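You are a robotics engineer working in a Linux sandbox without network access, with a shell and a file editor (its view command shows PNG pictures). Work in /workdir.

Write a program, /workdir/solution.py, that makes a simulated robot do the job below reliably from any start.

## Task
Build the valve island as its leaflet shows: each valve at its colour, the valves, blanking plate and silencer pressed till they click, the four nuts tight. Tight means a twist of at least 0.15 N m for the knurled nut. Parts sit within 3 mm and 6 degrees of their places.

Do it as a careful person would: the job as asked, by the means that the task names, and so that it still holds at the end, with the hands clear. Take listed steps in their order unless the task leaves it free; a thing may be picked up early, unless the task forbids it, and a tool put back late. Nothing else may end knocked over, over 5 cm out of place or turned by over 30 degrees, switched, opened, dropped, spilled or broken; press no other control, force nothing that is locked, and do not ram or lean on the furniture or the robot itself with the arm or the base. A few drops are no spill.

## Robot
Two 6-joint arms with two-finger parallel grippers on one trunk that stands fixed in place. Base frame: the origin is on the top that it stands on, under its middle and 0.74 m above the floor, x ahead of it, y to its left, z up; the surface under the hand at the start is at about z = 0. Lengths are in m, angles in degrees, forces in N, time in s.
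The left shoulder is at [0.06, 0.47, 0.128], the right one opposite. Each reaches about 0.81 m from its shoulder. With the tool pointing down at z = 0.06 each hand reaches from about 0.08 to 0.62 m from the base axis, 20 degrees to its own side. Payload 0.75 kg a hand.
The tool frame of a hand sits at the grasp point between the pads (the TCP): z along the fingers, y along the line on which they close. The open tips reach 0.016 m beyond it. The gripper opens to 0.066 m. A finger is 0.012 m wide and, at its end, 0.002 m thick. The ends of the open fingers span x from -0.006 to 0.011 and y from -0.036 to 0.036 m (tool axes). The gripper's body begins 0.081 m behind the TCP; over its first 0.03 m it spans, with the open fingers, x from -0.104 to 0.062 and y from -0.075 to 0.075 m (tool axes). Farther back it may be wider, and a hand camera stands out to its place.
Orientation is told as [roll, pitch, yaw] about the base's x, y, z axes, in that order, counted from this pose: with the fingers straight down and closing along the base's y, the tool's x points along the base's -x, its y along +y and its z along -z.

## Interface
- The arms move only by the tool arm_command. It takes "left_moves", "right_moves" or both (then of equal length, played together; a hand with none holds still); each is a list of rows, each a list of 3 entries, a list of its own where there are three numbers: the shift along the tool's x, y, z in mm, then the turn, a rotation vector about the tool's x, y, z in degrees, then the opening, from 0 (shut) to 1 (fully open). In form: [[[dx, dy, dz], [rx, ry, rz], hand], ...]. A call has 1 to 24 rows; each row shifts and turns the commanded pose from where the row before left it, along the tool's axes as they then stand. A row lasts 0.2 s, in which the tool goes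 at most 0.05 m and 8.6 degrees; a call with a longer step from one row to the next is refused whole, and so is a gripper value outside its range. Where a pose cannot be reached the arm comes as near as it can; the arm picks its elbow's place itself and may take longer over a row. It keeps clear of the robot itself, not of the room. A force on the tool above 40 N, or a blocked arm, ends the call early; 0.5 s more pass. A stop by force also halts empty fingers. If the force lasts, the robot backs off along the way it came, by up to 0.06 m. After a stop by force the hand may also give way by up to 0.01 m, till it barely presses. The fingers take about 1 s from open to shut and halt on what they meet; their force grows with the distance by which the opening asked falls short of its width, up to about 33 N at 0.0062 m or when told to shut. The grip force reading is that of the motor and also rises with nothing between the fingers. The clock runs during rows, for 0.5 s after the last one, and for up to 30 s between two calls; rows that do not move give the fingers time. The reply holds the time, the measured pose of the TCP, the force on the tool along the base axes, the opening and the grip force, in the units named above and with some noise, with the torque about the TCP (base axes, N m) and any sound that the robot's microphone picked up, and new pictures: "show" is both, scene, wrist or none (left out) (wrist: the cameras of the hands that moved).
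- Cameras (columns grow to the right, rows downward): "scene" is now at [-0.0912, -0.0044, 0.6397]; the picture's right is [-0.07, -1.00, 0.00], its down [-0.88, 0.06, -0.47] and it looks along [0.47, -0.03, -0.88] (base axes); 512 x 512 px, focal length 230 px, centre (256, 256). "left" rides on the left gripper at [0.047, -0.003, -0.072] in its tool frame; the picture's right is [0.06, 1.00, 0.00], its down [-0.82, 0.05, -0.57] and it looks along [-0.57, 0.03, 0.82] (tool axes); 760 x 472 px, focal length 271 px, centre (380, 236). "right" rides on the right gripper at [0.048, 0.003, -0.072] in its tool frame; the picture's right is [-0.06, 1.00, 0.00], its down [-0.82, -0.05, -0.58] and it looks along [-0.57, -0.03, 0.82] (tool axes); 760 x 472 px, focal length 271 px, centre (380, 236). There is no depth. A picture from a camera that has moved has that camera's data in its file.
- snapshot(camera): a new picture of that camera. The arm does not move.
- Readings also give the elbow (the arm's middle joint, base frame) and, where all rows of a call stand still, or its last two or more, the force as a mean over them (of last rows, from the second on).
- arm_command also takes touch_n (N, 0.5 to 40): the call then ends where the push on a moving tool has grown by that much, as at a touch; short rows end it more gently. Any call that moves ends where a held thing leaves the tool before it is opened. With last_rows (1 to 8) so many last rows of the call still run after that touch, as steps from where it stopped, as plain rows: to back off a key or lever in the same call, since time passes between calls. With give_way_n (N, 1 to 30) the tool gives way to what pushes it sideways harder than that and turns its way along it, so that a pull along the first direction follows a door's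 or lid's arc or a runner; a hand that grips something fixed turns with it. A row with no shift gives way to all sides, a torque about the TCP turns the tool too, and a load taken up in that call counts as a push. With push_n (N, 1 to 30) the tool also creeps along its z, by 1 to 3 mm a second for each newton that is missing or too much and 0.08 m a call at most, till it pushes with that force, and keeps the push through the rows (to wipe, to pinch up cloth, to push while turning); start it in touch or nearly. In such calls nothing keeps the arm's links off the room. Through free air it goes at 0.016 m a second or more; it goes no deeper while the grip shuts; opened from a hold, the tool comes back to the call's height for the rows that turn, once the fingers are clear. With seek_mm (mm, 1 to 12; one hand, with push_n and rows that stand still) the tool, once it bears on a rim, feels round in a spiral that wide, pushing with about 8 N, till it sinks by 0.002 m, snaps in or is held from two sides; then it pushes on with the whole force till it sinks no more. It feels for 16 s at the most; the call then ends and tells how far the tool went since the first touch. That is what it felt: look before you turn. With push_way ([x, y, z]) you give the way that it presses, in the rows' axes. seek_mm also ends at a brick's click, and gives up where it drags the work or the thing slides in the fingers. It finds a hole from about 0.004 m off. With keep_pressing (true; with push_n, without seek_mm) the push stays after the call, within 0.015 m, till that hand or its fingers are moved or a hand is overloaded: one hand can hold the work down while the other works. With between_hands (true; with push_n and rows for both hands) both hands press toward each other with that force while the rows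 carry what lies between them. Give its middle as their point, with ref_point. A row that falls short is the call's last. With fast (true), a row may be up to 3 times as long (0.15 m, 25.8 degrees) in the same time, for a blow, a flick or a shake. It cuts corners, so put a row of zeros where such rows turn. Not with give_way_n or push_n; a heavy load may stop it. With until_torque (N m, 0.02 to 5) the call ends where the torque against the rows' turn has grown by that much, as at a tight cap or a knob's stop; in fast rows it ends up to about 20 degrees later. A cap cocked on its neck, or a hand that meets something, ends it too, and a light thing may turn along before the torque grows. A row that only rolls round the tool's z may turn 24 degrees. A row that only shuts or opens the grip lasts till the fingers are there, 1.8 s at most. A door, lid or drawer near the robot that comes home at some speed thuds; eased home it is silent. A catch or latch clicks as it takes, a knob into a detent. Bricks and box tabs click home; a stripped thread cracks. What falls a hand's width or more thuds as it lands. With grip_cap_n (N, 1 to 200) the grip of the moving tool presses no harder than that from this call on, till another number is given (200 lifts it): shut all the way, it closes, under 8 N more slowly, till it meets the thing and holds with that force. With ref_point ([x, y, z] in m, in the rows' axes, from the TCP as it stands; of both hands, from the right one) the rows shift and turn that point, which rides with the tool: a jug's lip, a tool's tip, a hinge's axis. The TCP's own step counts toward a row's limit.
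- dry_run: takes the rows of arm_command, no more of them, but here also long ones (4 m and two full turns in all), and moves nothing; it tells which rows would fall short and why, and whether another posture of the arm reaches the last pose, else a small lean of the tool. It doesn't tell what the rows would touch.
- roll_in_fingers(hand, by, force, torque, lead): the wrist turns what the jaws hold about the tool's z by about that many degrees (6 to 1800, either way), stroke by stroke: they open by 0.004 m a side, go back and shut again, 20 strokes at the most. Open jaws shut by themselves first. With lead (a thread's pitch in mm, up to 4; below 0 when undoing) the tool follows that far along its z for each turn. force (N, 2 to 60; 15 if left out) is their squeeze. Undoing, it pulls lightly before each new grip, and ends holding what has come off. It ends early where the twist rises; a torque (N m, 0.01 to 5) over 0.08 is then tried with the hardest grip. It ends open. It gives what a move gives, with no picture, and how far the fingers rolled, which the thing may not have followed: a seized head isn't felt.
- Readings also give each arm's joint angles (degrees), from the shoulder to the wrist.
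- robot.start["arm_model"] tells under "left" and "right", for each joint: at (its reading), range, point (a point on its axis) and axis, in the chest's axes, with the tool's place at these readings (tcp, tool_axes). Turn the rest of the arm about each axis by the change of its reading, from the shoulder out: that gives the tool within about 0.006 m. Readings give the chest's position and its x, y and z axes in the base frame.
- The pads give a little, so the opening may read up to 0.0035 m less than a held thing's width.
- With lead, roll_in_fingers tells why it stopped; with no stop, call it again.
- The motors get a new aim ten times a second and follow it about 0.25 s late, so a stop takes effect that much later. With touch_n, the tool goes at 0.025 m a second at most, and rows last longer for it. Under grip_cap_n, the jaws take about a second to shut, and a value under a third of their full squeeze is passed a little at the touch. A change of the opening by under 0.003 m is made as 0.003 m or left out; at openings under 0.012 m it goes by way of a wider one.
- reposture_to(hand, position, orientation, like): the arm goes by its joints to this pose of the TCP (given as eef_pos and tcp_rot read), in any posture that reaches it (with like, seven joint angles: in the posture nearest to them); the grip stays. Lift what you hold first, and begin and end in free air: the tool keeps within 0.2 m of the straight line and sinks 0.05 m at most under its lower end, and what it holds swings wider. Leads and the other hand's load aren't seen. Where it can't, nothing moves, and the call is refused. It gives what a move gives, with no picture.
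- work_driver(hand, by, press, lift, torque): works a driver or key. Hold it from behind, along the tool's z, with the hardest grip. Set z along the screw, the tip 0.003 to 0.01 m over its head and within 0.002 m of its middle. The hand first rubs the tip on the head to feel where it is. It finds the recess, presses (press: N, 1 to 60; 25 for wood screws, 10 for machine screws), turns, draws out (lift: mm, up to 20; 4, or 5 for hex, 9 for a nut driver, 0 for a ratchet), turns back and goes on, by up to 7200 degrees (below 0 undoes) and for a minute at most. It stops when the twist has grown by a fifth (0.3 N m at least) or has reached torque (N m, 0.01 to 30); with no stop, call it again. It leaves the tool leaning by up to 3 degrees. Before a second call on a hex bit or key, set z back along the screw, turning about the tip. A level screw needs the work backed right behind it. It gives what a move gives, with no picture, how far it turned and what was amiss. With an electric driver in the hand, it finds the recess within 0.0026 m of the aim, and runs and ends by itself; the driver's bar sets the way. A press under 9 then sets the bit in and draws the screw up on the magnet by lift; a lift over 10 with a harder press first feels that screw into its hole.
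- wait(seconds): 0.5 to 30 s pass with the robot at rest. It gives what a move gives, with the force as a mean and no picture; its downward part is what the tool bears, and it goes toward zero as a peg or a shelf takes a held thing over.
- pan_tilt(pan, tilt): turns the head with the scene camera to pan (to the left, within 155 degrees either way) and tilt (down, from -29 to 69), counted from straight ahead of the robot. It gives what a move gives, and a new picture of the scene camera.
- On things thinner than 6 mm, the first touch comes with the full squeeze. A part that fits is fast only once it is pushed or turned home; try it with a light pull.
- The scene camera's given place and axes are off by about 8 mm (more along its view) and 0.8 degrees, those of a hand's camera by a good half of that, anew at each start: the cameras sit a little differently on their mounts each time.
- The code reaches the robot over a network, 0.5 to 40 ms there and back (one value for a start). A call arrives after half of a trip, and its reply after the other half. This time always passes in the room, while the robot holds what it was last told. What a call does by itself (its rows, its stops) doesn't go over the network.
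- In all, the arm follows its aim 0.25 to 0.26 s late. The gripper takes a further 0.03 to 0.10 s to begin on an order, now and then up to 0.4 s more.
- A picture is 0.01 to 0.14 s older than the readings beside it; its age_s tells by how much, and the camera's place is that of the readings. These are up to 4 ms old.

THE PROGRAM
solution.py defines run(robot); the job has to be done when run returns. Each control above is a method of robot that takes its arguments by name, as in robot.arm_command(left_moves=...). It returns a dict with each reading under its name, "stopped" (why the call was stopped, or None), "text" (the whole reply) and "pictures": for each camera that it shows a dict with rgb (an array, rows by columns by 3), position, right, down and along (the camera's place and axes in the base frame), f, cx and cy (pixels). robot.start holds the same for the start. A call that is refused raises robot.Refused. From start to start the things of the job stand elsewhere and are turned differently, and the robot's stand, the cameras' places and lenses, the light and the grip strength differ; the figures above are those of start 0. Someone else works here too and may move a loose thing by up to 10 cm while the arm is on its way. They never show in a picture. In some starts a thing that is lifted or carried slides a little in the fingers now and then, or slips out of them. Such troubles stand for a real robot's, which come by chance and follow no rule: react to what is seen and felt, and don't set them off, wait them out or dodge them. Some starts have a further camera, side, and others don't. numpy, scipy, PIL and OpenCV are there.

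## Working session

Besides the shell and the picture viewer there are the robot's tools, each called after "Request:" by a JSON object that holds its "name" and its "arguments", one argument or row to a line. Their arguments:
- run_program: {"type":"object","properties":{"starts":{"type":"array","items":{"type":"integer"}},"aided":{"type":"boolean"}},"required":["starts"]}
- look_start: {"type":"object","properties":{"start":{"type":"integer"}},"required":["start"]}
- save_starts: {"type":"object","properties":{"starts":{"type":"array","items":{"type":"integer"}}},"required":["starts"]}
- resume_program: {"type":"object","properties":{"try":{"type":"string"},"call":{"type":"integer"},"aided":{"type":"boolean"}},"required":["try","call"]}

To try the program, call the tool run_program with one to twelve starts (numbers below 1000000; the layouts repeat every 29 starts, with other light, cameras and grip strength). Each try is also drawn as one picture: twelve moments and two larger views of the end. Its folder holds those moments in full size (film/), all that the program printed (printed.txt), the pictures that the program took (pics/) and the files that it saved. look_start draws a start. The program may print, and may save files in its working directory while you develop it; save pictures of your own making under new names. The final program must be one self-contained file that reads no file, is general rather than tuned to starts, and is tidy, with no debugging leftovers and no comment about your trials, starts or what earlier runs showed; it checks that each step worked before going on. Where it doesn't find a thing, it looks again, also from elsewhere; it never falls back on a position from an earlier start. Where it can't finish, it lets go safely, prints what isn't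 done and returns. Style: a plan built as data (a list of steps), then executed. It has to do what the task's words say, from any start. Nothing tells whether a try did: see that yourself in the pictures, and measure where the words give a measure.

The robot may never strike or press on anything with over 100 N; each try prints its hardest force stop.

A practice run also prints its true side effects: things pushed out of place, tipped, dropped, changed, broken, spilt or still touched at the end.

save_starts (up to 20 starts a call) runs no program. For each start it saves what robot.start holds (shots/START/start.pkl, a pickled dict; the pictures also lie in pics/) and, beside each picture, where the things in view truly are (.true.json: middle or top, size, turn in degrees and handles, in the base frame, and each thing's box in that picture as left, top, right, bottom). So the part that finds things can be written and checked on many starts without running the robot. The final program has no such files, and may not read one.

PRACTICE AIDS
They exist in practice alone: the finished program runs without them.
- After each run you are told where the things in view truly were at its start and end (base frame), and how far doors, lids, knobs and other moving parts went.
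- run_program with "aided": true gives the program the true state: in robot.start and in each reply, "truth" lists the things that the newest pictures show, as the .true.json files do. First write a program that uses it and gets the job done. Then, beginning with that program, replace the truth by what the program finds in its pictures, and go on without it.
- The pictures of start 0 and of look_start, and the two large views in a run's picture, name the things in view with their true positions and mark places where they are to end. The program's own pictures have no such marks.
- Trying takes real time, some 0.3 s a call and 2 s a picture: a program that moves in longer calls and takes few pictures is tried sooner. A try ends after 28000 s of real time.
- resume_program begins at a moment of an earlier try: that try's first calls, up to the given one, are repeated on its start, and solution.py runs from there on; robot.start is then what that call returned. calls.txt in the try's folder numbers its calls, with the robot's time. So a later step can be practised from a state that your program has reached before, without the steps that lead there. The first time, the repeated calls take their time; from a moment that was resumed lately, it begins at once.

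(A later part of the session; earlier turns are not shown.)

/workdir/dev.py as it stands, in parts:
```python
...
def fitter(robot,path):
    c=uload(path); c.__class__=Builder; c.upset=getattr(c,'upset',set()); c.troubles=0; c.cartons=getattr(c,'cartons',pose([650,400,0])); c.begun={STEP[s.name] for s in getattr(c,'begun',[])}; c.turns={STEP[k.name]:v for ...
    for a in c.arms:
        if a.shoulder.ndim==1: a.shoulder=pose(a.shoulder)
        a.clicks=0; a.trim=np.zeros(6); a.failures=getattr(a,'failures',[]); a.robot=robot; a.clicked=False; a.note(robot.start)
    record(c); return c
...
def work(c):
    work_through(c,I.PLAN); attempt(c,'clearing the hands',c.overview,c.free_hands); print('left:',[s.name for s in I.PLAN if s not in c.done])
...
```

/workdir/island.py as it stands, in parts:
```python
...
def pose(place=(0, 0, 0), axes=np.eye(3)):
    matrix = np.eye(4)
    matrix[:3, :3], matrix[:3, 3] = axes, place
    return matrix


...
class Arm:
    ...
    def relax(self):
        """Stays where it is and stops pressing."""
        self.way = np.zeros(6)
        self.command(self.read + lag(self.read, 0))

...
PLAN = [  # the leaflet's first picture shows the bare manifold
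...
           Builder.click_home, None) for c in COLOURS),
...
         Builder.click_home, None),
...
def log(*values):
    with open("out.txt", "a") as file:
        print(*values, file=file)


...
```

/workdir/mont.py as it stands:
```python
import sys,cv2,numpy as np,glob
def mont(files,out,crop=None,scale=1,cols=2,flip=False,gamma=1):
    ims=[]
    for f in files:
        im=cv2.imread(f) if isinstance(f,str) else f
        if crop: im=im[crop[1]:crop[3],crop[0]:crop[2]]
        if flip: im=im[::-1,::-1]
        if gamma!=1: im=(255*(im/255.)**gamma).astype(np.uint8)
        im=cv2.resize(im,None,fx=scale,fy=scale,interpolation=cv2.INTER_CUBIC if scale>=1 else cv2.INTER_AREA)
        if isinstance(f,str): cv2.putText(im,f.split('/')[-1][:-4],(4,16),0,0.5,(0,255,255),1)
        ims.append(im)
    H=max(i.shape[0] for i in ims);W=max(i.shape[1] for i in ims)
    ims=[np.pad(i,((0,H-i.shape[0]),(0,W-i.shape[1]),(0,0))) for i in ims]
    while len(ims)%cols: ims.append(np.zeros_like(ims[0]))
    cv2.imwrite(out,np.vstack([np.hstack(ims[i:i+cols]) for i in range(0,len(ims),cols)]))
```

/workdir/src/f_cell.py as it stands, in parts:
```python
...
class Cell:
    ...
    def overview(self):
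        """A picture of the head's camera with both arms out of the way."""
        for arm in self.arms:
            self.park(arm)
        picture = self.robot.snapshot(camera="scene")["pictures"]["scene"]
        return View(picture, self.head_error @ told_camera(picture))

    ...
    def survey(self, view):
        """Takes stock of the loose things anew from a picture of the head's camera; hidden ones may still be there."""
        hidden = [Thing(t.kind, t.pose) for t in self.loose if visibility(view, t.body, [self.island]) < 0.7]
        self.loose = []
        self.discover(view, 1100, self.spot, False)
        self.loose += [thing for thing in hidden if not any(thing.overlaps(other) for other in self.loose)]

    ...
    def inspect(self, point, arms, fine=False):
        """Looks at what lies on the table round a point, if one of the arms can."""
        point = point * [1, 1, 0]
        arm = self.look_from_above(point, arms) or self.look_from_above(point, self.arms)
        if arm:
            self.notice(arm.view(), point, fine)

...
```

```bash
cd /workdir && ls && cat build.sh && cat solution.py | head -60 && wc -l src/*.py
```

```text
__pycache__
base.py
build.sh
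cands0.pkl
cands1.pkl
cart.pkl
cartonviews.pkl
chk.py
closeviews.pkl
dev.py
e1.py
empty0.pkl
empty1.pkl
feat.pkl
final_053.py
final_063.py
final_078.py
final_try.py
from.sh
full.sh
good.pkl
ims0.pkl
ims1.pkl
isl.py
island.py
kin.py
last.py
lp.py
marks.pkl
mast.pkl
metro.pkl
mk0.pkl
mk1.pkl
mkset.py
mont.py
o1.txt
o2.txt
o_059_start103.pkl
o_059_start99.pkl
out.txt
overviews.pkl
pics
plan.py
plot.py
pp.py
pres0.pkl
pres1.pkl
refine.py
runs
set.pkl
shots
show.sh
sight.pkl
solution.py
src
src_043
src_044
src_046
src_052
src_058
src_062
src_063
src_064a
src_073
src_077
src_078
start0
strip.py
sub.py
t1.py
t10.py
t100.py
t101.py
t102.py
t103.py
t104.py
t105.py
t106.py
t107.py
t108.py
t109.py
t11.py
t110.py
t111.py
t112.py
t113.py
t114.py
t115.py
t116.py
t117.py
t12.py
t120.py
t121.py
t122.py
t123.py
t124.py
t125.py
t126.py
t127.py
t128.py
t129.py
t13.py
t130.py
t131.py
t132.py
t133.py
t14.py
t140.py
t15.py
t16.py
t17.py
t18.py
t19.py
t2.py
t20.py
t21.py
t22.py
t23.py
t24.py
t25.py
t26.py
t27.py
t28.py
t29.py
t3.py
t30.py
t31.py
t32.py
t33.py
t34.py
t35.py
t36.py
t37.py
t38.py
t4.py
t40.py
t41.py
t42.py
t43.py
t44.py
t45.py
t46.py
t47.py
t48.py
t49.py
t5.py
t50.py
t51.py
t52.py
t53.py
t54.py
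t55.py
t56.py
t57.py
t58.py
t59.py
t6.py
t60.py
t61.py
t62.py
t63.py
t64.py
t65.py
t66.py
t67.py
t68.py
t69.py
t7.py
t70.py
t71.py
t72.py
t73.py
t74.py
t75.py
t76.py
t77.py
t78.py
t79.py
t8.py
t80.py
t81.py
t82.py
t83.py
t84.py
t85.py
t86.py
t87.py
t88.py
t89.py
t9.py
t90.new
t90.old
t90.out
t90.py
t91.py
t92.py
t93.py
t94.py
t95.py
t96.py
t97.py
t98.py
t99.py
v
wide.pkl
wide0.pkl
cd /workdir; cat src/*.py > island.py
import sys; sys.path.insert(0,'/workdir')
from dev import *
def run(robot):
    r=robot.pan_tilt(pan=0,tilt=60); robot.start=dict(r,pictures={s:robot.snapshot(camera=s)['pictures'][s] for s in ('left','right')})
    c=Builder(robot); record(c); c.mounted=PLAN[:9]; c.done=PLAN[:9]
    c.manifold=pose([316,-107,0])@turn(Z,97)
    c.prepare(); mark(c,'ready')
    t=[t for t in c.loose if t.kind=='coil'][0]; c.inspect(t.middle,c.arms)
    t=[t for t in c.loose if t.kind=='coil'][0]; t.pose=t.pose@t.flip; log('flipped belief',t.quality)
    del I.PLAN[10:]
    work(c)
   137 src/a_geometry.py
   236 src/b_shapes.py
   373 src/c_vision.py
   255 src/d_arm.py
    96 src/e_room.py
   332 src/f_cell.py
   173 src/g_grips.py
   234 src/h_work.py
   370 src/i_mount.py
    62 src/j_run.py
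    25 src/z_log.py
  2293 total
```

```bash
cd /workdir && diff -ru src_078 src; cat dev.py; cat src/j_run.py
```

```text
diff -ru src_078/c_vision.py src/c_vision.py
--- src_078/c_vision.py	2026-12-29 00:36:10.304385534 +0000
+++ src/c_vision.py	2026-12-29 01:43:11.677901132 +0000
@@ -326,18 +326,18 @@
     return np.exp(-from_paint / 2) - np.exp(-from_mat / 2)
 
 
-def lacks_mark(view, body, others):
-    """Whether the mark on top of a body, which is its last solid, would have to show in this picture but doesn't."""
+def mark_contrast(view, body, others):
+    """How clearly the mark on top of a body, its last solid, shows: 1 as drawn, 0 not at all, nan if it is hidden."""
     grid = pixels_round(view, body)
     met, solid, paints = draw([body, *others, *view.hiding], view.eye, view.rays(grid).reshape(-1, 3))
     own = view.shows(grid).ravel() & (met == 0)
     mark = own & (solid == len(body.shape.solids) - 1)
     ring = own & ~mark & (cv2.dilate(mark.reshape(grid.shape[:2]).astype(np.uint8), np.ones((7, 7))).ravel() > 0)
     if mark.sum() < 8 or ring.sum() < 8:
-        return False
+        return np.nan
     seen, drawn = (np.median(each[mark], 0) - np.median(each[ring], 0)
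                    for each in (view.colours(grid, 0.5).reshape(-1, 3), paints))
-    return seen @ drawn < 0.07 * (drawn @ drawn)
+    return seen @ drawn / (drawn @ drawn)
 
 
 def shows_collar(view, nut):
diff -ru src_078/f_cell.py src/f_cell.py
--- src_078/f_cell.py	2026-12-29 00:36:10.304442514 +0000
+++ src/f_cell.py	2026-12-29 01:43:11.678232852 +0000
@@ -45,6 +45,14 @@
         things = [Thing(self.kind, self.pose @ each) for each in turns.get(self.kind, [])]
         return [thing for thing in things if abs(apply(thing.pose, thing.body.shape.corners)[:, 2].min()) < 4]
 
+    def belied_by_mark(self, view, others):
+        """Whether the picture shows no mark where this thing's would be or, if that is hidden, a lookalike's."""
+        own = mark_contrast(view, self.body, others)
+        log("   mark", self.kind, self.middle.round(), self.pose[2, :3].round(), round(own, 2))
+        if np.isnan(own):
+            return any(mark_contrast(view, other.body, others) > 0.2 for other in self.lookalikes())
+        return own < 0.06
+
 
 def level(where):
     """The pose flat on the table that is nearest to this one."""
@@ -272,7 +280,7 @@
             plain = view.looks_down_on(thing.middle) and norm(view.eye - thing.middle) < 255
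             if in_doubt and plain and shows_collar(view, seen.pose) != thing.lies_oddly:
                 thing.pose = seen.pose @ thing.flip
-            if thing.kind in MARKED and thing.kind in self.upset and lacks_mark(view, thing.body, others):
+            if thing.kind in MARKED and thing.belied_by_mark(view, others):
                 thing.quality = 0.3
 
     def notice(self, view, point, fine=False):
import os; os.environ['OMP_NUM_THREADS']='1'; os.environ['OPENBLAS_NUM_THREADS']='1'
import pickle,json,glob,sys,time
import island as I
from island import *
from mont import mont
np.set_printoptions(linewidth=200,suppress=True,precision=2)
def overlay(view,bodies,others=(),scale=3,pad=25,gamma=0.75,size=None,text=None,traced=None):
    pts=np.vstack([apply(b.pose,(traced or visible_edges(view,b,[o for o in list(bodies)+list(others) if o is not b])).points) for b in bodies])
    px=view.pixels(pts); H,W=view.rgb.shape[:2]
    allp=px if len(px) else view.pixels(apply(bodies[0].pose,bodies[0].shape.middle))[None]
    lo=np.clip(allp.min(0)-pad,0,[W-20,H-20]).astype(int); hi=np.clip(allp.max(0)+pad,lo+20,[W,H]).astype(int)
    im=(255*(view.rgb[lo[1]:hi[1],lo[0]:hi[0],::-1]/255.)**gamma).astype(np.uint8)
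    if size: scale=min(size[0]/im.shape[1],size[1]/im.shape[0])
    im=cv2.resize(im,None,fx=scale,fy=scale,interpolation=cv2.INTER_CUBIC)
    for p in px: cv2.circle(im,tuple(np.round(((p-lo+0.5)*scale-0.5)*4).astype(int)),5,(255,0,255),-1,cv2.LINE_AA,2)
    if text: cv2.putText(im,text,(2,12),0,0.45,(0,255,255),1)
    return im
def read_tool(o,h): return pose(np.array(o[h+'_eef_pos'])*1000,Rotation.from_euler('xyz',o[h+'_tcp_rot'],degrees=True).as_matrix()@FINGERS_DOWN)
def read_q(o,h): return np.radians(np.delete(o[h+'_joint angles'],2))*JOINT_SIGNS[h]
def truth_of(o): return o.get('truth') or []
class _Any(tuple):
    def __new__(cls,*a): return tuple.__new__(cls,a)
    name=property(lambda s:s[0] if isinstance(s[0],str) else s[1])
class _U(pickle.Unpickler):
    def find_class(self,m,n):
        if n in('Grip','Step'): return _Any
        if n.startswith('Builder.'): return None
        return super().find_class(m,n)
def uload(f): return _U(open(f,'rb') if isinstance(f,str) else f).load()
def dump(cell,name='state.pkl'):
    r=cell.robot; cell.robot=None
    for a in cell.arms: a.robot=None
    pickle.dump(cell,open(name,'wb')); cell.robot=r
    for a in cell.arms: a.robot=r
def load(robot,name):
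    cell=pickle.load(open(name,'rb')); cell.robot=robot
    for a in cell.arms:
        if a.shoulder.ndim==1: a.shoulder=pose(a.shoulder)
        a.robot=robot; a.clicked=False; a.note(robot.start)
    return cell
def load_pic(path):
    j=json.load(open(path[:-4]+'.json')); j['rgb']=cv2.imread(path)[...,::-1].copy(); return j
def offline(state):
    c=uload(state); c.mounted=[STEP[s.name] for s in c.mounted]
    for a in c.arms:
        if a.shoulder.ndim==1: a.shoulder=pose(a.shoulder)
    return c
def view_of(c,path,gap=66):
    p=load_pic(path); side=path[:-4].split('_')[-1]
    if side=='scene': return View(p,c.head_error@told_camera(p))
    arm=[a for a in c.arms if a.side==side][0]
    read=backward(SHOULDER[side],told_camera(p)@inverse(arm.told_mount))
    tool=forward(arm.shoulder,read+arm.offsets)
    return View(p,tool@arm.mount,Body(fingers_shape(gap),tool))
def render(view,bodies,step=2):
    H,W=view.rgb.shape[:2]; px=np.stack(np.meshgrid(np.arange(0,W,step),np.arange(0,H,step)),-1).astype(float)
    return draw(bodies,view.eye,view.rays(px.reshape(-1,2)))[2].reshape(px.shape[0],px.shape[1],3)[...,::-1].astype(np.uint8)
def tile(ims,cols=3,size=(400,400)):
    out=[]
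    for im in ims:
        s=min(size[0]/im.shape[1],size[1]/im.shape[0]); im=cv2.resize(im,None,fx=s,fy=s,interpolation=cv2.INTER_AREA if s<1 else cv2.INTER_CUBIC)[:size[1],:size[0]]
        out.append(cv2.copyMakeBorder(im,0,size[1]-im.shape[0],0,size[0]-im.shape[1],0))
    while len(out)%cols: out.append(np.zeros_like(out[0]))
    return np.vstack([np.hstack(out[i:i+cols]) for i in range(0,len(out),cols)])
def tru(r,c,name,high=False):
    for t in truth_of(r):
        if name in t['name'] and (not high or t['centre'][2]>.04): log('   truth',t['name'],{k:v for k,v in t.items() if k in('centre','yaw','tilt','foot_top_z')})
def jac(arm,q=None):
    tool,pts,ax=chain(arm.shoulder,arm.joints if q is None else q)
    return np.vstack([np.cross(ax,tool[:3,3]-pts).T/1000,ax.T])
def torque(arm,r):
    return jac(arm).T@np.r_[r[arm.side+'_ft_force'],r[arm.side+'_moment']]

VIEWS=[]
def record(c):
    import copy
    old=Arm.view; ov=Cell.overview
    def state(): return dict(manifold=c.manifold,leaflet=c.leaflet,cartons=c.cartons,mounted=list(c.mounted),loose=[copy.copy(t) for t in c.loose],held=copy.copy(c.held),traced=getattr(c,'traced',None))
    def keep(v,side,gap):
        arm=[a for a in c.arms if a.side==side]
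        with open('views.pkl','ab') as f: pickle.dump(dict(read=arm and arm[0].read,side=side,camera=v.camera,f=v.f,gap=gap,tool=v.hiding[0].pose if v.hiding else None,sum=int(v.rgb.sum()),**state()),f)
        VIEWS.append(1); log('#view',len(VIEWS)-1,side); return v
    Arm.view=lambda self: keep(old(self),self.side,self.gap)
    Cell.overview=lambda self: keep(ov(self),'scene',0)
def recorded(run):
    rows=[]
    with open(run+'/views.pkl','rb') as f:
        while True:
            try: rows.append(uload(f)); rows[-1]['mounted']=[STEP[s.name] for s in rows[-1]['mounted']]
            except EOFError: break
    files=sorted(glob.glob(run+'/pics/*.png'),key=lambda p:int(os.path.basename(p).split('_')[0]))[-len(rows):]
    for r,p in zip(rows,files): r['path']=p
    return rows
def replay(row):
    p=load_pic(row['path']); assert int(p['rgb'].sum())==row['sum'],row['path']
    v=View(p,row['camera'],None if row['tool'] is None else Body(fingers_shape(row['gap']),row['tool']))
    c=Builder.__new__(Builder); c.upset=set()
    import copy,types
    for k in ('manifold','leaflet','mounted','loose','held'): setattr(c,k,copy.deepcopy(row[k]))
    c.cartons=row.get('cartons',pose([650,400,0])); c.holder=types.SimpleNamespace(tool=row['tool']); c.traced=row.get('traced')
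    return c,v
STEP={s.name:s for s in PLAN}
def fitter(robot,path):
    c=uload(path); c.__class__=Builder; c.upset=getattr(c,'upset',set()); c.troubles=0; c.cartons=getattr(c,'cartons',pose([650,400,0])); c.begun={STEP[s.name] for s in getattr(c,'begun',[])}; c.turns={STEP[k.name]:v for k,v in getattr(c,'turns',{}).items()}; c.done=[STEP[s.name] for s in getattr(c,'done',c.mounted)]; c.looks=getattr(c,'looks',[]); c.last_place=getattr(c,'last_place',c.manifold[:3,3]); c.mounted=[STEP[s.name] for s in c.mounted]; c.robot=robot
    for a in c.arms:
        if a.shoulder.ndim==1: a.shoulder=pose(a.shoulder)
        a.clicks=0; a.trim=np.zeros(6); a.failures=getattr(a,'failures',[]); a.robot=robot; a.clicked=False; a.note(robot.start)
    record(c); return c
def mark(c,name):
    dump(c,name+'.pkl'); log('MARK',name,c.robot.wait(seconds=.5)['time_s'])

def work(c):
    work_through(c,I.PLAN); attempt(c,'clearing the hands',c.overview,c.free_hands); print('left:',[s.name for s in I.PLAN if s not in c.done])
LIMIT=[14]
def hook(c,name):
    if name=='begin': record(c)
    elif name=='trouble':
        c.troubles=getattr(c,'troubles',0)+1
        if c.troubles>=LIMIT[0]: raise SystemExit('too many troubles')
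    else: mark(c,name.replace(' ','_'))
I.hook=hook


# ---------------------------------------------------------------- the plan

# stage: the leaflet's number for the step; seat: the part's place on the manifold; depth: how far above it the part
# begins to engage; rest: how far above it the part stops without force; lean: how far the hand may lean there;
# presses: the forces to try before letting go; finish: what makes the part fast; after: the step that it stands on.
Step = namedtuple("Step", "stage name kind seat depth rest lean presses finish after")
COLOURS = ("red", "green", "yellow", "blue")
PLAN = [  # the leaflet's first picture shows the bare manifold
    *(Step(2, f"{c} valve", f"{c} valve", (STATIONS[c], -0.5, TOP), PIN_HEIGHT, 2, 31, (20, 30),
           Builder.click_home, None) for c in COLOURS),
    Step(3, "silencer", "silencer", (*PORT[:2], PORT[2] - 14.5), 14, 2, 61, (20,), Builder.click_home, None),
    Step(3, "blanking plate", "blanking plate", (STATIONS["black"], 0, TOP), PIN_HEIGHT, 2, 31, (),
         Builder.click_home, None),
    *(Step(4, f"{c} coil", "coil", (STATIONS[c], STEM_Y, TOP + BODY_TOP), STEM_TOP - BODY_TOP, 0, 31, (),
           Builder.align, f"{c} valve") for c in COLOURS),
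    *(Step(5, f"{c} nut", "nut", (STATIONS[c], STEM_Y, TOP + BODY_TOP + COIL_HEIGHT), 12, 7.5, 16, (),
           Builder.fasten, f"{c} coil") for c in COLOURS),
]
TRIES, ROUNDS = 4, 2  # a step that fails so often in a row gets another round after the others of its stage
SETBACKS = Trouble, ValueError, IndexError  # the last two come of a picture that gives nothing to reckon with


def attempt(builder, name, action, restore, kind=None):
    """Repeats the action, restoring order before each new try, till it works; tells whether it did."""
    for count in range(TRIES):
        try:
            if count:
                restore()
            action()
            return True
        except (*SETBACKS, builder.robot.Refused) as trouble:
            builder.upset.add(kind)
            print(f"{name}: {trouble}")
            log("TROUBLE", name, trouble, "" if isinstance(trouble, Trouble) else __import__("traceback").format_exc())
            hook(builder, "trouble")
    return False


def work_through(builder, plan):
    for _, stage in itertools.groupby(plan, lambda step: step.stage):
        for step in list(stage) * ROUNDS:
            if step not in builder.done and step.after in [None, *(done.name for done in builder.done)]:
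                log("STEP", step.name)
                if attempt(builder, step.name, lambda: builder.mount(step), builder.recover, step.kind):
                    builder.done.append(step)
                else:
                    attempt(builder, "clearing the hands", builder.recover, builder.free_hands)
                hook(builder, step.name)


def run(robot):
    builder = Builder(robot)
    hook(builder, "begin")
    if attempt(builder, "getting ready", builder.prepare, builder.start_over):
        hook(builder, "ready")
        work_through(builder, PLAN)
    attempt(builder, "clearing the hands", builder.overview, builder.free_hands)
    for step in PLAN:
        if step not in builder.done:
            print("Not done:", step.name)
```

```bash
cd /workdir && sh build.sh && ls runs/080_start149 runs/081_start149 | head -40; cat > solution.py <<'EOF'
import sys; sys.path.insert(0,'/workdir')
from dev import *
def run(robot):
    r=robot.pan_tilt(pan=0,tilt=60); robot.start=dict(r,pictures={s:robot.snapshot(camera=s)['pictures'][s] for s in ('left','right')})
    c=fitter(robot,'/workdir/runs/080_start149/ready.pkl'); c.mounted=PLAN[:9]; c.done=PLAN[:9]; c.loose=[]
    c.survey(c.overview())
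    t=[t for t in c.loose if t.kind=='coil'][0]; c.inspect(t.middle,c.arms)
    t=[t for t in c.loose if t.kind=='coil'][0]; t.pose=t.pose@t.flip; log('flipped belief',t.quality)
    del I.PLAN[10:]
    work(c)
EOF
sed -n 1,60p runs/080_start149/out.txt; sed -n 150,332p src/f_cell.py
```

```text
runs/080_start149:
blue_coil.pkl
calls.txt
film
film.png
out.txt
pics
printed.txt
ready.pkl
solution.py
views.pkl

runs/081_start149:
calls.txt
film
film.png
out.txt
pics
printed.txt
solution.py
views.pkl
#view 0 scene
   manifold 0.85 0.83 [311. -96.]
   leaflet 0.57 [528. -87.] -79
#view 1 left
gauge left [-47.  19.  76. -24.  77.  -8.] 0.68 268
#view 2 left
gauge left [ -61.   26.   66.   -8.   69. -150.] 0.81 254
#view 3 left
gauge left [ -73.   47.   29.   14.  101. -134.] 0.76 256
#view 4 left
gauge left [ -77.   16.   90.   29.   49. -132.] 0.85 437
#view 5 left
gauge left [-57.  50.  22. -17.  94. -51.] 0.73 411
#view 6 left
gauge left [-76.  48.  26.  20. 110.  13.] 0.84 546
#view 7 left
gauge left [-80.   6.  96.  29.  61.  66.] 0.78 487
#view 8 left
gauge left [-53.   3. 108. -25.  42. 143.] 0.75 401
#view 9 left
gauge left [-46.  43.  38. -30.  96. 154.] 0.78 396
#view 10 left
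gauge left [-79.  39.  49.  26.  98. 157.] 0.8 158
#view 11 right
gauge right [19.  9. 97. 30. 82. -4.] 0.66 425
#view 12 right
gauge right [  78.   32.   64.  -29.   90. -162.] 0.64 264
#view 13 right
gauge right [  26.   28.   67.   26.  104. -146.] 0.81 572
#view 14 right
gauge right [  56.  -10.  113.   -1.   51. -128.] 0.73 469
#view 15 right
gauge right [ 47.  34.  48.  15. 103.  -8.] 0.77 281
#view 16 right
gauge right [ 74.  24.  72. -19.  74.  16.] 0.79 176
#view 17 right
gauge right [ 43. -28. 130.   7.  46.  49.] 0.8 449
#view 18 right
gauge right [ 32.  25.  69.  29.  96. 144.] 0.81 500
#view 19 right
gauge right [ 75.  46.  29. -24. 114. 154.] 0.75 452
#view 20 right
gauge right [ 62. -12. 114. -13.  54. 168.] 0.76 378
misses [1.  2.9 1.4 1.3 1.2 1.7 0.8 1.1 2.7 2.4 1.  1.  1.4] [(array([-0.65, -0.01,  0.03,  4.32, -0.02, -2.29]), array([ 40.3,  -1.4, -63.5])), (array([ 0.28,  0.04, -0.18,  0.95, -2.7 ,  1.66]), array([ 47.5,   1.7, -70.1]))]
#view 21 scene
   leaflet 0.59 [535. -88.] -79
MARK ready 1058.9
STEP blue coil
#view 22 right
   mark coil [ 246. -301.   14.] [-0.  0.  1.] 0.01
   mark coil [ 246. -301.   14.] [-0.  0.  1.] 0.01
   mark coil [ 246. -301.   14.] [-0.  0.  1.] 0.01
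   mark coil [ 237. -301.   14.] [0. 0. 1.] 0.0
   mark coil [ 238. -310.   14.] [ 0. -0.  1.] -0.0
   mark coil [ 246. -309.   14.] [-0. -0.  1.] 0.01
   mark coil [ 246. -301.   14.] [ 0.  0. -1.] nan
   identify [ 247. -299.    0.] coil [ 246. -301.   14.] [1.   7.65] 0.84
move coil [ 246. -301.   14.] right 67.3 40 lean 45 [ 247. -315.   14.]
#view 23 right
   mark coil [ 246. -300.   14.] [-0.  0. -1.] nan
        log("   leaflet", round(seen.quality, 2), seen.pose[:2, 3].round(), round(heading(seen.pose[:3, 0])))
        if seen.quality < 0.3:
            raise Trouble("the leaflet is not in sight")
        self.leaflet = level(seen.pose)
        others = [self.island, Body(SHAPES["leaflet"], self.leaflet)]
        self.cartons = search(view, SHAPES["cartons"], [pose([600, 400, 0])], 130, others, cells=80)[0][1]

    def sight_manifold(self, view, yaws, radius):
        """The manifold as it seems to stand in a picture whose camera's pose is only roughly known."""
        shape = self.island.shape
        fits = []
        for _, where in search(view, shape, [self.manifold @ turn(Z, yaw) for yaw in yaws], radius, cells=80)[:3]:
            fits.append(fit(view, Body(shape, where), [15, 15, 15, 5, 5, 5], (14, 10, 7, 5, 3, 2)))
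            if fits[-1].quality > 0.8:
                break
        return max(fits, key=lambda result: result.quality)

    def gauge_postures(self, arm, count):
        """Postures as unlike each other as can be, from which the arm's camera sees the manifold."""
        random, bodies, postures = np.random.default_rng(1), self.bodies(), []
        for _ in range(1500):
            point = apply(self.manifold, [random.uniform(-110, 110), 0, TOP])
            axes = tool_axes(random.uniform(0, 360), random.uniform(0, 35), random.uniform(0, 360))
            tool = viewing(point, axes, random.uniform(205, 260))
            joints = arm.reach(tool)
            if joints is not None and tool[2, 3] > 140 and clearance(arm_balls(arm, joints, FULL_GAP), bodies) > 55:
                postures.append(joints)
            if len(postures) == 120:
                break
        chosen = sorted(postures, key=lambda joints: norm(joints - arm.joints))[:1]
        while postures and len(chosen) < count:
            chosen.append(max(postures, key=lambda q: norm((q - np.array(chosen)) * [1, 1, 1, 1.5, 1.5, 0.5]).min()))
        return chosen[:1] + sorted(chosen[1:], key=lambda joints: joints[5])

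    def measure_arms(self):
        """Finds each arm's joint offsets and camera mount from pictures of the manifold."""
        sightings = []
        for arm in self.arms:
            own = []
            for joints in self.gauge_postures(arm, 10):
                try:
                    self.go(arm, joints, 45)
                except Trouble:
                    continue
                view = arm.view()
                yaws = [yaw + flip for yaw in range(-12, 13, 4) for flip in (0, 180)[:1 if own or sightings else 2]]
                seen = self.sight_manifold(view, yaws if len(own) < 2 else (-3, 0, 3), 55)
                log("gauge", arm.side, np.degrees(joints).round(), round(seen.quality, 2), seen.count)
                if seen.quality > 0.75 and seen.count > 100:
                    if angle(seen.pose[:3, 0], self.manifold[:3, 0]) > 90:
                        self.manifold = self.manifold @ turn(Z, 180)
                    own.append(Sighting(arm, arm.read, inverse(view.camera) @ seen.pose, seen.sharpness))
                    self.manifold, _ = calibrate(self.arms, sightings + own, self.manifold)
            if len(own) < 6:
                raise Trouble(f"the {arm.side} camera saw too little of the manifold")
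            sightings += own
        self.manifold, misses = calibrate(self.arms, sightings, self.manifold)
        log("misses", misses.round(1), [(np.degrees(a.offsets).round(2), a.mount[:3, 3].round(1)) for a in self.arms])
        if np.percentile(misses, 80) > 6:
            raise Trouble("the pictures of the manifold don't agree")

    def correct_head(self, view):
        """Corrects the pose of the head's camera by the manifold, whose place the arms have measured."""
        shape = self.island.shape
        rough = search(view, shape, [self.manifold @ turn(Z, yaw) for yaw in (-2, 0, 2)], 40, cells=100)[0][1]
        seen = fit(view, Body(shape, rough), [8, 8, 8, 0.1, 0.1, 3], (3, 2, 2))
        if seen.quality > 0.6:
            shift = self.manifold @ inverse(seen.pose)
            self.head_error, view.camera = shift @ self.head_error, shift @ view.camera

    def survey(self, view):
        """Takes stock of the loose things anew from a picture of the head's camera; hidden ones may still be there."""
        hidden = [Thing(t.kind, t.pose) for t in self.loose if visibility(view, t.body, [self.island]) < 0.7]
        self.loose = []
        self.discover(view, 1100, self.spot, False)
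        self.loose += [thing for thing in hidden if not any(thing.overlaps(other) for other in self.loose)]

    def discover(self, view, reach, examine, fine):
        """Adds the things that the picture shows and that aren't known yet."""
        tried = []
        for _ in range(3):
            places = [p for p in patches(view, self.bodies(), reach, fine) if all(norm(p - t) > 15 for t in tried)]
            for place in places:
                tried.append(place)
                if clearance(np.array([[*place[:2], 10, 0]]), [t.body for t in self.loose]) > 2:
                    examine(view, place)
            if not places:
                break

    def spot(self, view, place):
        """Adds the thing at that place in a far picture."""
        others = self.bodies()
        for upset in [(), self.upset][:1 + bool(self.upset)]:
            match = recognise(view, place, others, upset)[0]
            thing = Thing(match.kind, match.pose)
            if (match.likeness > 0.68 and visibility(view, thing.body, others) > 0.6
                    and thing.has_room(self.surroundings())):
                return self.loose.append(thing)

    def identify(self, view, place, guesses=()):
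        """Adds the thing at that place in a near picture, if the picture looks down on it steeply enough."""
        def weigh(thing):
            self.sharpen(view, thing, 10 if thing in guesses else 4)
            gain = evidence(view, thing.body, others)
            sure = thing.quality > 0.48 and gain.mean() > 0.1 and thing.has_room([*self.surroundings(), self.island])
            return sure, math.log(max(gain.sum(), 1)) + thing.quality - 0.2 * thing.lies_oddly

        if not view.looks_down_on(place):
            return
        others = self.bodies()
        things = [Thing(match.kind, match.pose) for match in recognise(view, place, others, self.upset)]
        weights = {thing: weigh(thing) for thing in [*things, *guesses] if visibility(view, thing.body, others) > 0.6}
        if weights:
            weights.update({thing: weigh(thing) for thing in max(weights, key=weights.get).lookalikes()})
            thing = max(weights, key=weights.get)
            log("   identify", place.round(), thing.kind, thing.middle.round(), np.round(weights[thing], 2), round(thing.quality, 2))
            if weights[thing][0] and not any(other.quality and other.overlaps(thing) for other in self.loose):
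                self.loose = [other for other in self.loose if other.quality or not other.overlaps(thing)] + [thing]

    def sharpen(self, view, thing, radius):
        """Fits the edges of a loose thing, within that radius of where it is thought to be, to a near picture."""
        others = self.bodies(but=thing)
        turns = [0] if len(equivalents(thing.kind, thing.pose)) > 1 else range(-9, 10, 3)
        edges = visible_edges(view, thing.body, others)
        where = sweep(view, thing.pose, edges, pose(thing.middle), lattice(radius, 1, X, Y), Z, turns)
        seen = fit(view, Body(thing.body.shape, where), [2, 2, 0.5, 0.5, 0.5, 4], (5, 3, 2), others)
        thing.quality = seen.quality
        if seen.quality > 0.4:
            thing.pose = seen.pose
            in_doubt = thing.kind == "nut" and "nut" in self.upset and abs(seen.pose[2, 2]) > 0.9
            plain = view.looks_down_on(thing.middle) and norm(view.eye - thing.middle) < 255
            if in_doubt and plain and shows_collar(view, seen.pose) != thing.lies_oddly:
                thing.pose = seen.pose @ thing.flip
            if thing.kind in MARKED and thing.belied_by_mark(view, others):
                thing.quality = 0.3

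    def notice(self, view, point, fine=False):
        """Brings up to date what is known of the loose things round a point, from a hand's picture."""
        if self.upset:
            *_, cartons, leaflet = self.surroundings()
            self.leaflet = refitted(view, leaflet, [self.island], np.arange(-18, 19)[:, None] * Y)
            self.cartons = refitted(view, cartons, [leaflet], lattice(18, 1.5, X, Y))
        for thing in sorted(self.loose, key=lambda t: norm(t.middle - point)):
            if norm(thing.middle - point) < 95 and visibility(view, thing.body, self.bodies(but=thing)) > 0.8:
                before = thing.quality
                if before:
                    self.sharpen(view, thing, 6)
                if thing.quality < max(0.5, before - 0.2):
                    thing.quality = 0
                    if view.looks_down_on(thing.middle * [1, 1, 0]):
                        self.loose.remove(thing)
                        self.identify(view, thing.middle * [1, 1, 0], [thing])
        self.discover(view, 330, self.identify, fine)

    def inspect(self, point, arms, fine=False):
        """Looks at what lies on the table round a point, if one of the arms can."""
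        point = point * [1, 1, 0]
        arm = self.look_from_above(point, arms) or self.look_from_above(point, self.arms)
        if arm:
            self.notice(arm.view(), point, fine)

    def look_from_above(self, point, arms):
        """Takes the camera of one of these arms as steeply over a point as can be, to a new side each time.

        Gives that arm, or None if there is no room.
        """
        bodies, choices = self.bodies(), []
        for arm, yaw, lean, distance in itertools.product(arms, range(0, 360, 30), (0, 15, 30, 45, 55), (205, 245)):
            tool = viewing(point, tool_axes(yaw, lean, heading(point - arm.shoulder[:3, 3])), distance)
            joints, eye = arm.reach(tool), (tool @ arm.mount)[:3, 3]
            if joints is not None:
                stale = sum(norm(eye - earlier) < 45 and norm(point - aim) < 20 for earlier, aim in self.looks)
                cost = angle(eye - point, Z) + distance / 4 + 4 * norm(joints - arm.joints) + 25 * stale
                choices.append((cost, arm, joints, eye))
        for _, arm, joints, eye in sorted(choices, key=lambda choice: choice[0]):
            if clearance(arm_balls(arm, joints, FULL_GAP), bodies) > 25:
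                self.looks.append((eye, point))
                arm.opening = FULL_GAP
                self.go(arm, joints)
                return arm
        return None
```

Request:
{"name": "resume_program", "arguments": {
  "try": "079_start149",
  "call": 473
}}

```text
start 149: the program crashed; ended at 836 s after 6 calls; force stops 0; side effects: none; picture: runs/082_start149/film.png
truly, at the start (base frame, m): valve manifold middle [0.317, -0.107, 0.025], turned 97.0 degrees; solenoid coil middle [0.422, -0.141, 0.014], turned -167.0 degrees; solenoid coil middle [0.438, -0.484, 0.014], turned 53.0 degrees; solenoid coil middle [0.191, -0.337, 0.014], turned -52.0 degrees; solenoid coil middle [0.25, -0.444, 0.014], turned -111.0 degrees; red valve middle [0.273, 0.262, 0.015], turned 26.0 degrees; knurled nut middle [0.245, 0.122, 0.007], turned 143.0 degrees; green valve middle [0.124, 0.081, 0.015], turned -44.0 degrees; knurled nut middle [0.235, 0.177, 0.007], turned 92.0 degrees; yellow valve middle [0.199, 0.366, 0.015], turned -54.0 degrees; knurled nut middle [0.374, 0.208, 0.007], turned 71.0 degrees; blue valve middle [0.158, 0.221, 0.015], turned -177.0 degrees; knurled nut middle [0.484, 0.379, 0.007], turned -106.0 degrees; silencer middle [0.435, -0.342, 0.009], turned -16.0 degrees; blanking plate middle [0.28, -0.336, 0.01], turned -11.0 degrees; valve island leaflet middle [0.622, -0.079, 0.133], turned -80.0 degrees
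truly, at the end (base frame, m): valve manifold middle [0.317, -0.107, 0.025], turned 97.0 degrees; solenoid coil middle [0.308, -0.214, 0.08], turned 97.0 degrees; solenoid coil middle [0.295, -0.119, 0.08], turned 97.0 degrees; solenoid coil middle [0.191, -0.337, 0.014], turned -52.0 degrees; solenoid coil middle [0.301, -0.167, 0.08], turned 99.0 degrees; red valve middle [0.327, -0.212, 0.07], turned 97.0 degrees; knurled nut middle [0.245, 0.122, 0.007], turned 143.0 degrees; green valve middle [0.321, -0.164, 0.07], turned 97.0 degrees; knurled nut middle [0.235, 0.177, 0.007], turned 92.0 degrees; yellow valve middle [0.315, -0.116, 0.07], turned 97.0 degrees; knurled nut middle [0.374, 0.208, 0.007], turned 71.0 degrees; blue valve middle [0.309, -0.069, 0.07], turned 98.0 degrees; knurled nut middle [0.484, 0.379, 0.007], turned -106.0 degrees; silencer middle [0.289, 0.027, 0.063], turned -173.0 degrees; blanking plate middle [0.303, -0.021, 0.044], turned 97.0 degrees; silencer holder middle [0.38, -0.405, 0.009], turned -90.0 degrees
Traceback (most recent call last):
  File "solution.py", line 6, in run
    c.survey(c.overview())
             ~~~~~~~~~~^^
  File "/workdir/dev.py", line 84, in <lambda>
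    Cell.overview=lambda self: keep(ov(self),'scene',0)
                                    ~~^^^^^^
  File "/workdir/island.py", line 1219, in overview
    self.park(arm)
    ~~~~~~~~~^^^^^
  File "/workdir/island.py", line 1214, in park
    self.travel(arm, home)
    ~~~~~~~~~~~^^^^^^^^^^^
  File "/workdir/island.py", line 1209, in travel
    arm.follow(path)
    ~~~~~~~~~~^^^^^^
  File "/workdir/island.py", line 871, in follow
    self.check_arrival(forward(self.shoulder, path[-1]), 15)
    ~~~~~~~~~~~~~~~~~~^^^^^^^^^^^^^^^^^^^^^^^^^^^^^^^^^^^^^^
  File "/workdir/island.py", line 878, in check_arrival
    raise Trouble(f"the {self.side} arm didn't get where it was sent")
island.Trouble: the right arm didn't get where it was sent
```

```bash
cd /workdir && cat src/d_arm.py; cat runs/082_start149/out.txt; tail -8 runs/082_start149/calls.txt | cut -c1-300
```

```text
# ---------------------------------------------------------------- one arm

FULL_GAP = 66.0
NEAR_ENOUGH = np.radians([0.03, 0.1, 0.07, 0.1, 0.1, 0.15])  # a joint isn't moved for less
RUN_UP = np.radians([0.15, 0.3, 0.3, 0.3, 0.3, 0.3])  # after so much, a joint's friction has settled
STIFFNESS = np.array([75, 240, 260, 60, 110, 15])  # in N m per radian


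class Trouble(Exception):
    """A step went otherwise than meant; it is looked at again and repeated."""


def lag(joints, way):
    """How far weight and friction keep each joint from its aim after a move that way (1, -1, or 0 for midway)."""
    out = norm(chain(pose(), joints)[2][:2]) / 100 - 4
    middle, play = np.array([[0, -0.87 - 0.29 * out, -0.43, 0, 0, 0], [0.09, 0.64 + 0.15 * out, 0.36, 0.15, 0.14, 0.1]])
    return np.radians(middle + way * play)


class Arm:
    """Speaks in true poses: the readings are corrected by the joints' offsets and the camera's true mount."""

    def __init__(self, robot, side):
        self.robot, self.side = robot, side
        self.shoulder, self.offsets, self.opening = SHOULDER[side], np.zeros(6), FULL_GAP
        self.clicked, self.failures, self.trim = False, [], np.zeros(6)
        self.note(robot.start)
        self.aim = self.read
        self.told_mount = inverse(self.tool) @ told_camera(robot.start["pictures"][side])
        self.mount = self.told_mount
        self.relax()

    def note(self, reply):
        def reading(name):
            return np.array(reply[f"{self.side}_{name}"], float)

        axes = Rotation.from_euler("xyz", reading("tcp_rot"), degrees=True).as_matrix() @ FINGERS_DOWN
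        coarse = np.radians(np.delete(reading("joint angles"), 2)) * JOINT_SIGNS[self.side]
        fine = backward(SHOULDER[self.side], pose(reading("eef_pos") * 1000, axes))
        self.read = fine if np.abs(fine - coarse).max() < 0.1 else coarse
        self.gap, self.twist = float(reading("finger_gap")) * 1000, -reading("moment") @ axes[:, 2]
        snap, pop = (reply["text"].rfind(sound) for sound in ("snap", "pop"))  # a part going home, or coming loose
        self.clicked = self.clicked if snap == pop else snap > pop
        self.force = reading("ft_force")  # dev
        hear(reply, self)
        return reply

    @property
    def joints(self):
        return self.read + self.offsets

    @property
    def tool(self):
        return forward(self.shoulder, self.joints)

    def reach(self, tool):
        """The true joint angles for a pose of the tool, or None if the arm can't take it."""
        joints = backward(self.shoulder, tool)
        return joints if slack(joints) > 0 else None

    def raised(self, joints, height):
        """These joint angles with the tool higher: straight up if it can be, else by the shoulder alone."""
        tool = forward(self.shoulder, joints)
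        lifted = self.reach(pose(Z * height) @ tool)
        tipped = joints - np.eye(6)[1] * height / max(norm((tool - self.shoulder)[:3, 3]), 250)
        return tipped if lifted is None or np.abs(lifted - joints).max() > 1 else lifted

    def backed_off(self, tool, ways):
        """The first pose, so far back along the fingers and so far up, that is in reach; else the last one."""
        poses = [pose(Z * rise) @ tool @ pose(-Z * back) for back, rise in ways]
        return next((each for each in poses if self.reach(each) is not None), poses[-1])

    def command(self, aim):
        """Aims the motors at these readings, which lie close to the present ones."""
        tool = forward(SHOULDER[self.side], aim)
        turns = Rotation.from_matrix(tool[:3, :3] @ FINGERS_DOWN).as_euler("xyz", degrees=True)
        like = np.insert(np.degrees(aim) * JOINT_SIGNS[self.side], 2, 0)
        try:
            reply = self.note(self.robot.reposture_to(hand=self.side, position=(tool[:3, 3] / 1000).tolist(),
                                                      orientation=turns.tolist(), like=like.tolist()))
        except self.robot.Refused:
            log("refused")
            reply = self.send([self.row(each) for each in steps(self.aim, aim, 10)][:24])
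        self.aim = self.read if reply["stopped"] else aim

    def relax(self):
        """Stays where it is and stops pressing."""
        self.way = np.zeros(6)
        self.command(self.read + lag(self.read, 0))

    def send(self, rows, **options):
        return self.note(self.robot.arm_command(**{f"{self.side}_moves": rows}, **options))

    def row(self, aim):
        """The row that takes the commanded pose on to these joint readings."""
        step = as_six(inverse(forward(self.shoulder, self.aim)) @ forward(self.shoulder, aim))
        self.aim = aim
        return [step[:3].tolist(), np.degrees(step[3:]).tolist(), self.opening / FULL_GAP]

    def drive(self, aims, stride, pause=1):
        """Takes the motors' aim through these readings, a stride a row; tells why it was stopped, if it was."""
        rows = [self.row(each) for aim in aims for each in steps(self.aim, aim, stride)]
        rows += [self.row(self.aim)] * pause
        for first in range(0, len(rows), 24):
            stopped = self.send(rows[first:first + 24])["stopped"]
            if stopped:
                self.aim = self.read
                self.relax()
                return stopped
        return None

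    def aims_along(self, path):
        """The aims that take the joints through these true angles."""
        for last, joints in zip([self.joints, *path], path):
            moves = np.abs(joints - last) > NEAR_ENOUGH
            self.way = np.where(moves, np.sign(joints - last), self.way)
            yield np.where(moves, joints, last) - self.offsets + lag(joints, self.way)

    def follow(self, path, stride=30.0):
        """Goes through true joint angles."""
        self.trim = np.zeros(6)
        stopped = self.drive(self.aims_along(path), stride)
        if stopped:
            raise Trouble(f"the {self.side} arm was {stopped}")
        self.check_arrival(forward(self.shoulder, path[-1]), 15)

    def check_arrival(self, goal, within):
        if norm((self.tool - goal)[:3, 3]) > within:
            log("      short", (self.tool - goal)[:3, 3], goal[:3, 3])
            self.failures.append(goal)
            self.aim = self.read + lag(self.read, self.way)
            raise Trouble(f"the {self.side} arm didn't get where it was sent")

    def joints_for(self, tool):
        joints = backward(self.shoulder, tool)
        if slack(joints) < -0.9:
            self.failures.append(tool)
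            raise Trouble(f"the {self.side} arm is at the end of its reach")
        return joints

    def glide(self, goal):
        """Goes straight to a pose of the tool."""
        start = self.tool
        six = as_six(inverse(start) @ goal)
        count = max(1, math.ceil(norm(six[:3]) / 15), math.ceil(norm(six[3:]) / 0.1))
        path = [self.reach(start @ as_pose(six * index / count)) for index in range(1, count)]
        self.follow([joints for joints in path if joints is not None] + [self.joints_for(goal)], stride=12)

    def rise(self, height):
        """Goes up by that much, or as far as it gets."""
        self.drive(self.aims_along([self.raised(self.joints, height * share) for share in (0.25, 0.5, 0.75, 1)]), 12)

    def downward(self, tool):
        """The way that each joint turns as the tool goes down from this pose."""
        return np.where(backward(self.shoulder, pose(-Z * 5) @ tool) > backward(self.shoulder, tool), 1, -1)

    def alight(self, goal, within=0.4):
        """Comes down exactly to a pose of the tool. With the same run-up each time, friction is the same each time."""
        joints, self.way = self.joints_for(goal), self.downward(goal)
        above = joints - self.way * np.maximum(self.way * (joints - self.raised(joints, 10)), RUN_UP)
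        for count in range(7):
            self.command(above - self.offsets + lag(joints, -self.way) + self.trim)
            self.command(joints - self.offsets + lag(joints, self.way) + self.trim)
            log("      miss", (self.tool - goal)[:3, 3], np.degrees(self.joints - joints))
            self.trim = np.clip(self.trim + max(0.7 / (1 + count), 0.25) * (joints - self.joints), -0.012, 0.012)
            if norm((self.tool - goal)[:3, 3] * [1, 1, 0.4]) < within + 0.12 * count:
                break
        self.check_arrival(goal, 4)

    def lower(self, most):
        """Goes straight down by that much, or till the tool bears on something with a few newtons."""
        start, way = self.tool, self.downward(self.tool)
        lead = self.aim - self.joints + lag(self.joints, way) - lag(self.joints, self.way)
        for depth in np.linspace(0, most, math.ceil(most / 7) + 1)[1:]:
            joints = self.reach(pose(-Z * depth) @ start)
            if joints is None or self.drive([joints + lead], 3, pause=0) or (self.tool - start)[2, 3] + depth > 5:
                break
            log("      sank", round(depth, 1), (self.tool - start)[:3, 3])
        log("      lowered", (self.tool - start)[:3, 3])
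        self.relax()

    def press(self, force):
        """Presses straight down with that force for a moment, by aiming the soft joints beyond where they stand."""
        sinking = [self.tool[2, 3] - forward(self.shoulder, self.joints + each)[2, 3] for each in 1e-3 * np.eye(6)]
        torques = force * np.array(sinking)
        self.drive([self.read + torques / STIFFNESS + lag(self.read, np.sign(torques))], 14, pause=3)
        log("      pressed", force, self.force, self.clicked, self.tool[:3, 3])
        self.relax()

    def grip(self, opening):
        self.opening = min(opening, FULL_GAP)
        self.send([self.row(self.aim)] * 3)

    @property
    def wrist(self):
        return math.degrees(self.joints[5])

    def roll(self, degrees, pause=0, **options):
        """Turns the last joint alone, then stands still for some rows; tells why it was stopped, if it was."""
        count = max(1, math.ceil(abs(degrees) / 23))
        self.aim = self.aim + np.eye(6)[5] * math.radians(degrees)
        turning = [[0, 0, 0], [0, 0, degrees / count], self.opening / FULL_GAP]
        stopped = self.send([turning] * count + [self.row(self.aim)] * pause, **options)["stopped"]
        if stopped:
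            self.aim = self.read
            self.relax()
        return stopped

    def photograph(self):
        return self.robot.snapshot(camera=self.side)["pictures"][self.side]

    def view(self):
        return View(self.photograph(), self.tool @ self.mount, Body(fingers_shape(self.gap), self.tool))


def steps(start, end, stride):
    """Joint angles from after the start to the end, at most a stride and 6 degrees of the tool apart."""
    tools = [forward(pose(), start + (end - start) * share) for share in np.linspace(0, 1, 9)]
    moves = np.array([as_six(inverse(a) @ b) for a, b in zip(tools, tools[1:])])
    count = max(1, math.ceil(8 * max(norm(moves[:, :3]).max() / stride, norm(moves[:, 3:]).max() / math.radians(6))))
    return [start + (end - start) * (index + 1) / count for index in range(count)]


Sighting = namedtuple("Sighting", "arm read seen sharpness")


def calibrate(arms, sightings, manifold):
    """Sets the arms' offsets, mounts and shoulders so that all sightings of the manifold agree on where it stands.

    Gives that pose, and how badly each sighting misses it, in units of its own uncertainty.
    """
    top = pose(Z * TOP)
    carry = np.eye(6)
    carry[:3, 3:] = TOP * np.cross(Z, np.eye(3))
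    floor = np.diag(np.r_[0.2, 0.2, 0.3, np.radians([1.0, 0.25, 0.1])] ** 2)
    scatters = [carry @ np.linalg.inv(s.sharpness + 1e-4 * np.eye(6)) @ carry.T + floor for s in sightings]
    weights = [np.linalg.cholesky(np.linalg.inv(scatter)).T for scatter in scatters]
    spread = np.r_[np.radians([1.5, 0.12, 0.4, 4, 1.5, 2.5]), 3, 3, 4, np.radians([0.5] * 3), 1.5, 3, 0.3, 0.007, 0.007]

    def adopt(values):
        for arm, own in zip(arms, values[3:].reshape(-1, len(spread)) * spread):
            arm.offsets, arm.mount = own[:6], arm.told_mount @ as_pose(own[6:12])
            arm.shoulder = SHOULDER[arm.side] @ as_pose(np.r_[own[12:], 0])
        return manifold @ as_pose([values[0], values[1], 0, 0, 0, values[2] / 100])

    def misses(values):
        where = adopt(values) @ top
        cameras = [forward(s.arm.shoulder, s.read + s.arm.offsets) @ s.arm.mount for s in sightings]
        return np.concatenate([w @ as_six(inverse(camera @ s.seen @ top) @ where)
                               for w, camera, s in zip(weights, cameras, sightings)] + [values[3:], values[:3] / 50])

    result = least_squares(misses, np.zeros(3 + len(spread) * len(arms)), loss="soft_l1", f_scale=2, max_nfev=30)
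    return adopt(result.x), norm(result.fun[:6 * len(sightings)].reshape(-1, 6))


      short [ 38.52  35.98 -45.63] [ 290.11 -469.37  267.89]
472 826.7 s arm_command
473 827.5 s arm_command
474 828.6 s pan_tilt
475 828.6 s snapshot
476 828.7 s snapshot
477 830.3 s arm_command
478 835.6 s arm_command
479 836.3 s arm_command
```

```bash
cd /workdir && cat > solution.py <<'EOF'
import sys; sys.path.insert(0,'/workdir')
from dev import *
def run(robot):
    r=robot.pan_tilt(pan=0,tilt=60); robot.start=dict(r,pictures={s:robot.snapshot(camera=s)['pictures'][s] for s in ('left','right')})
    c=fitter(robot,'/workdir/runs/080_start149/ready.pkl'); c.mounted=PLAN[:9]; c.done=PLAN[:9]; c.loose=[]
    for a in c.arms: a.aim=a.read; a.relax()
    c.survey(c.overview())
    t=[t for t in c.loose if t.kind=='coil'][0]; c.inspect(t.middle,c.arms)
    t=[t for t in c.loose if t.kind=='coil'][0]; t.pose=t.pose@t.flip; log('flipped belief',t.quality)
    del I.PLAN[10:]
    work(c)
EOF
```

```text
(no output)
```

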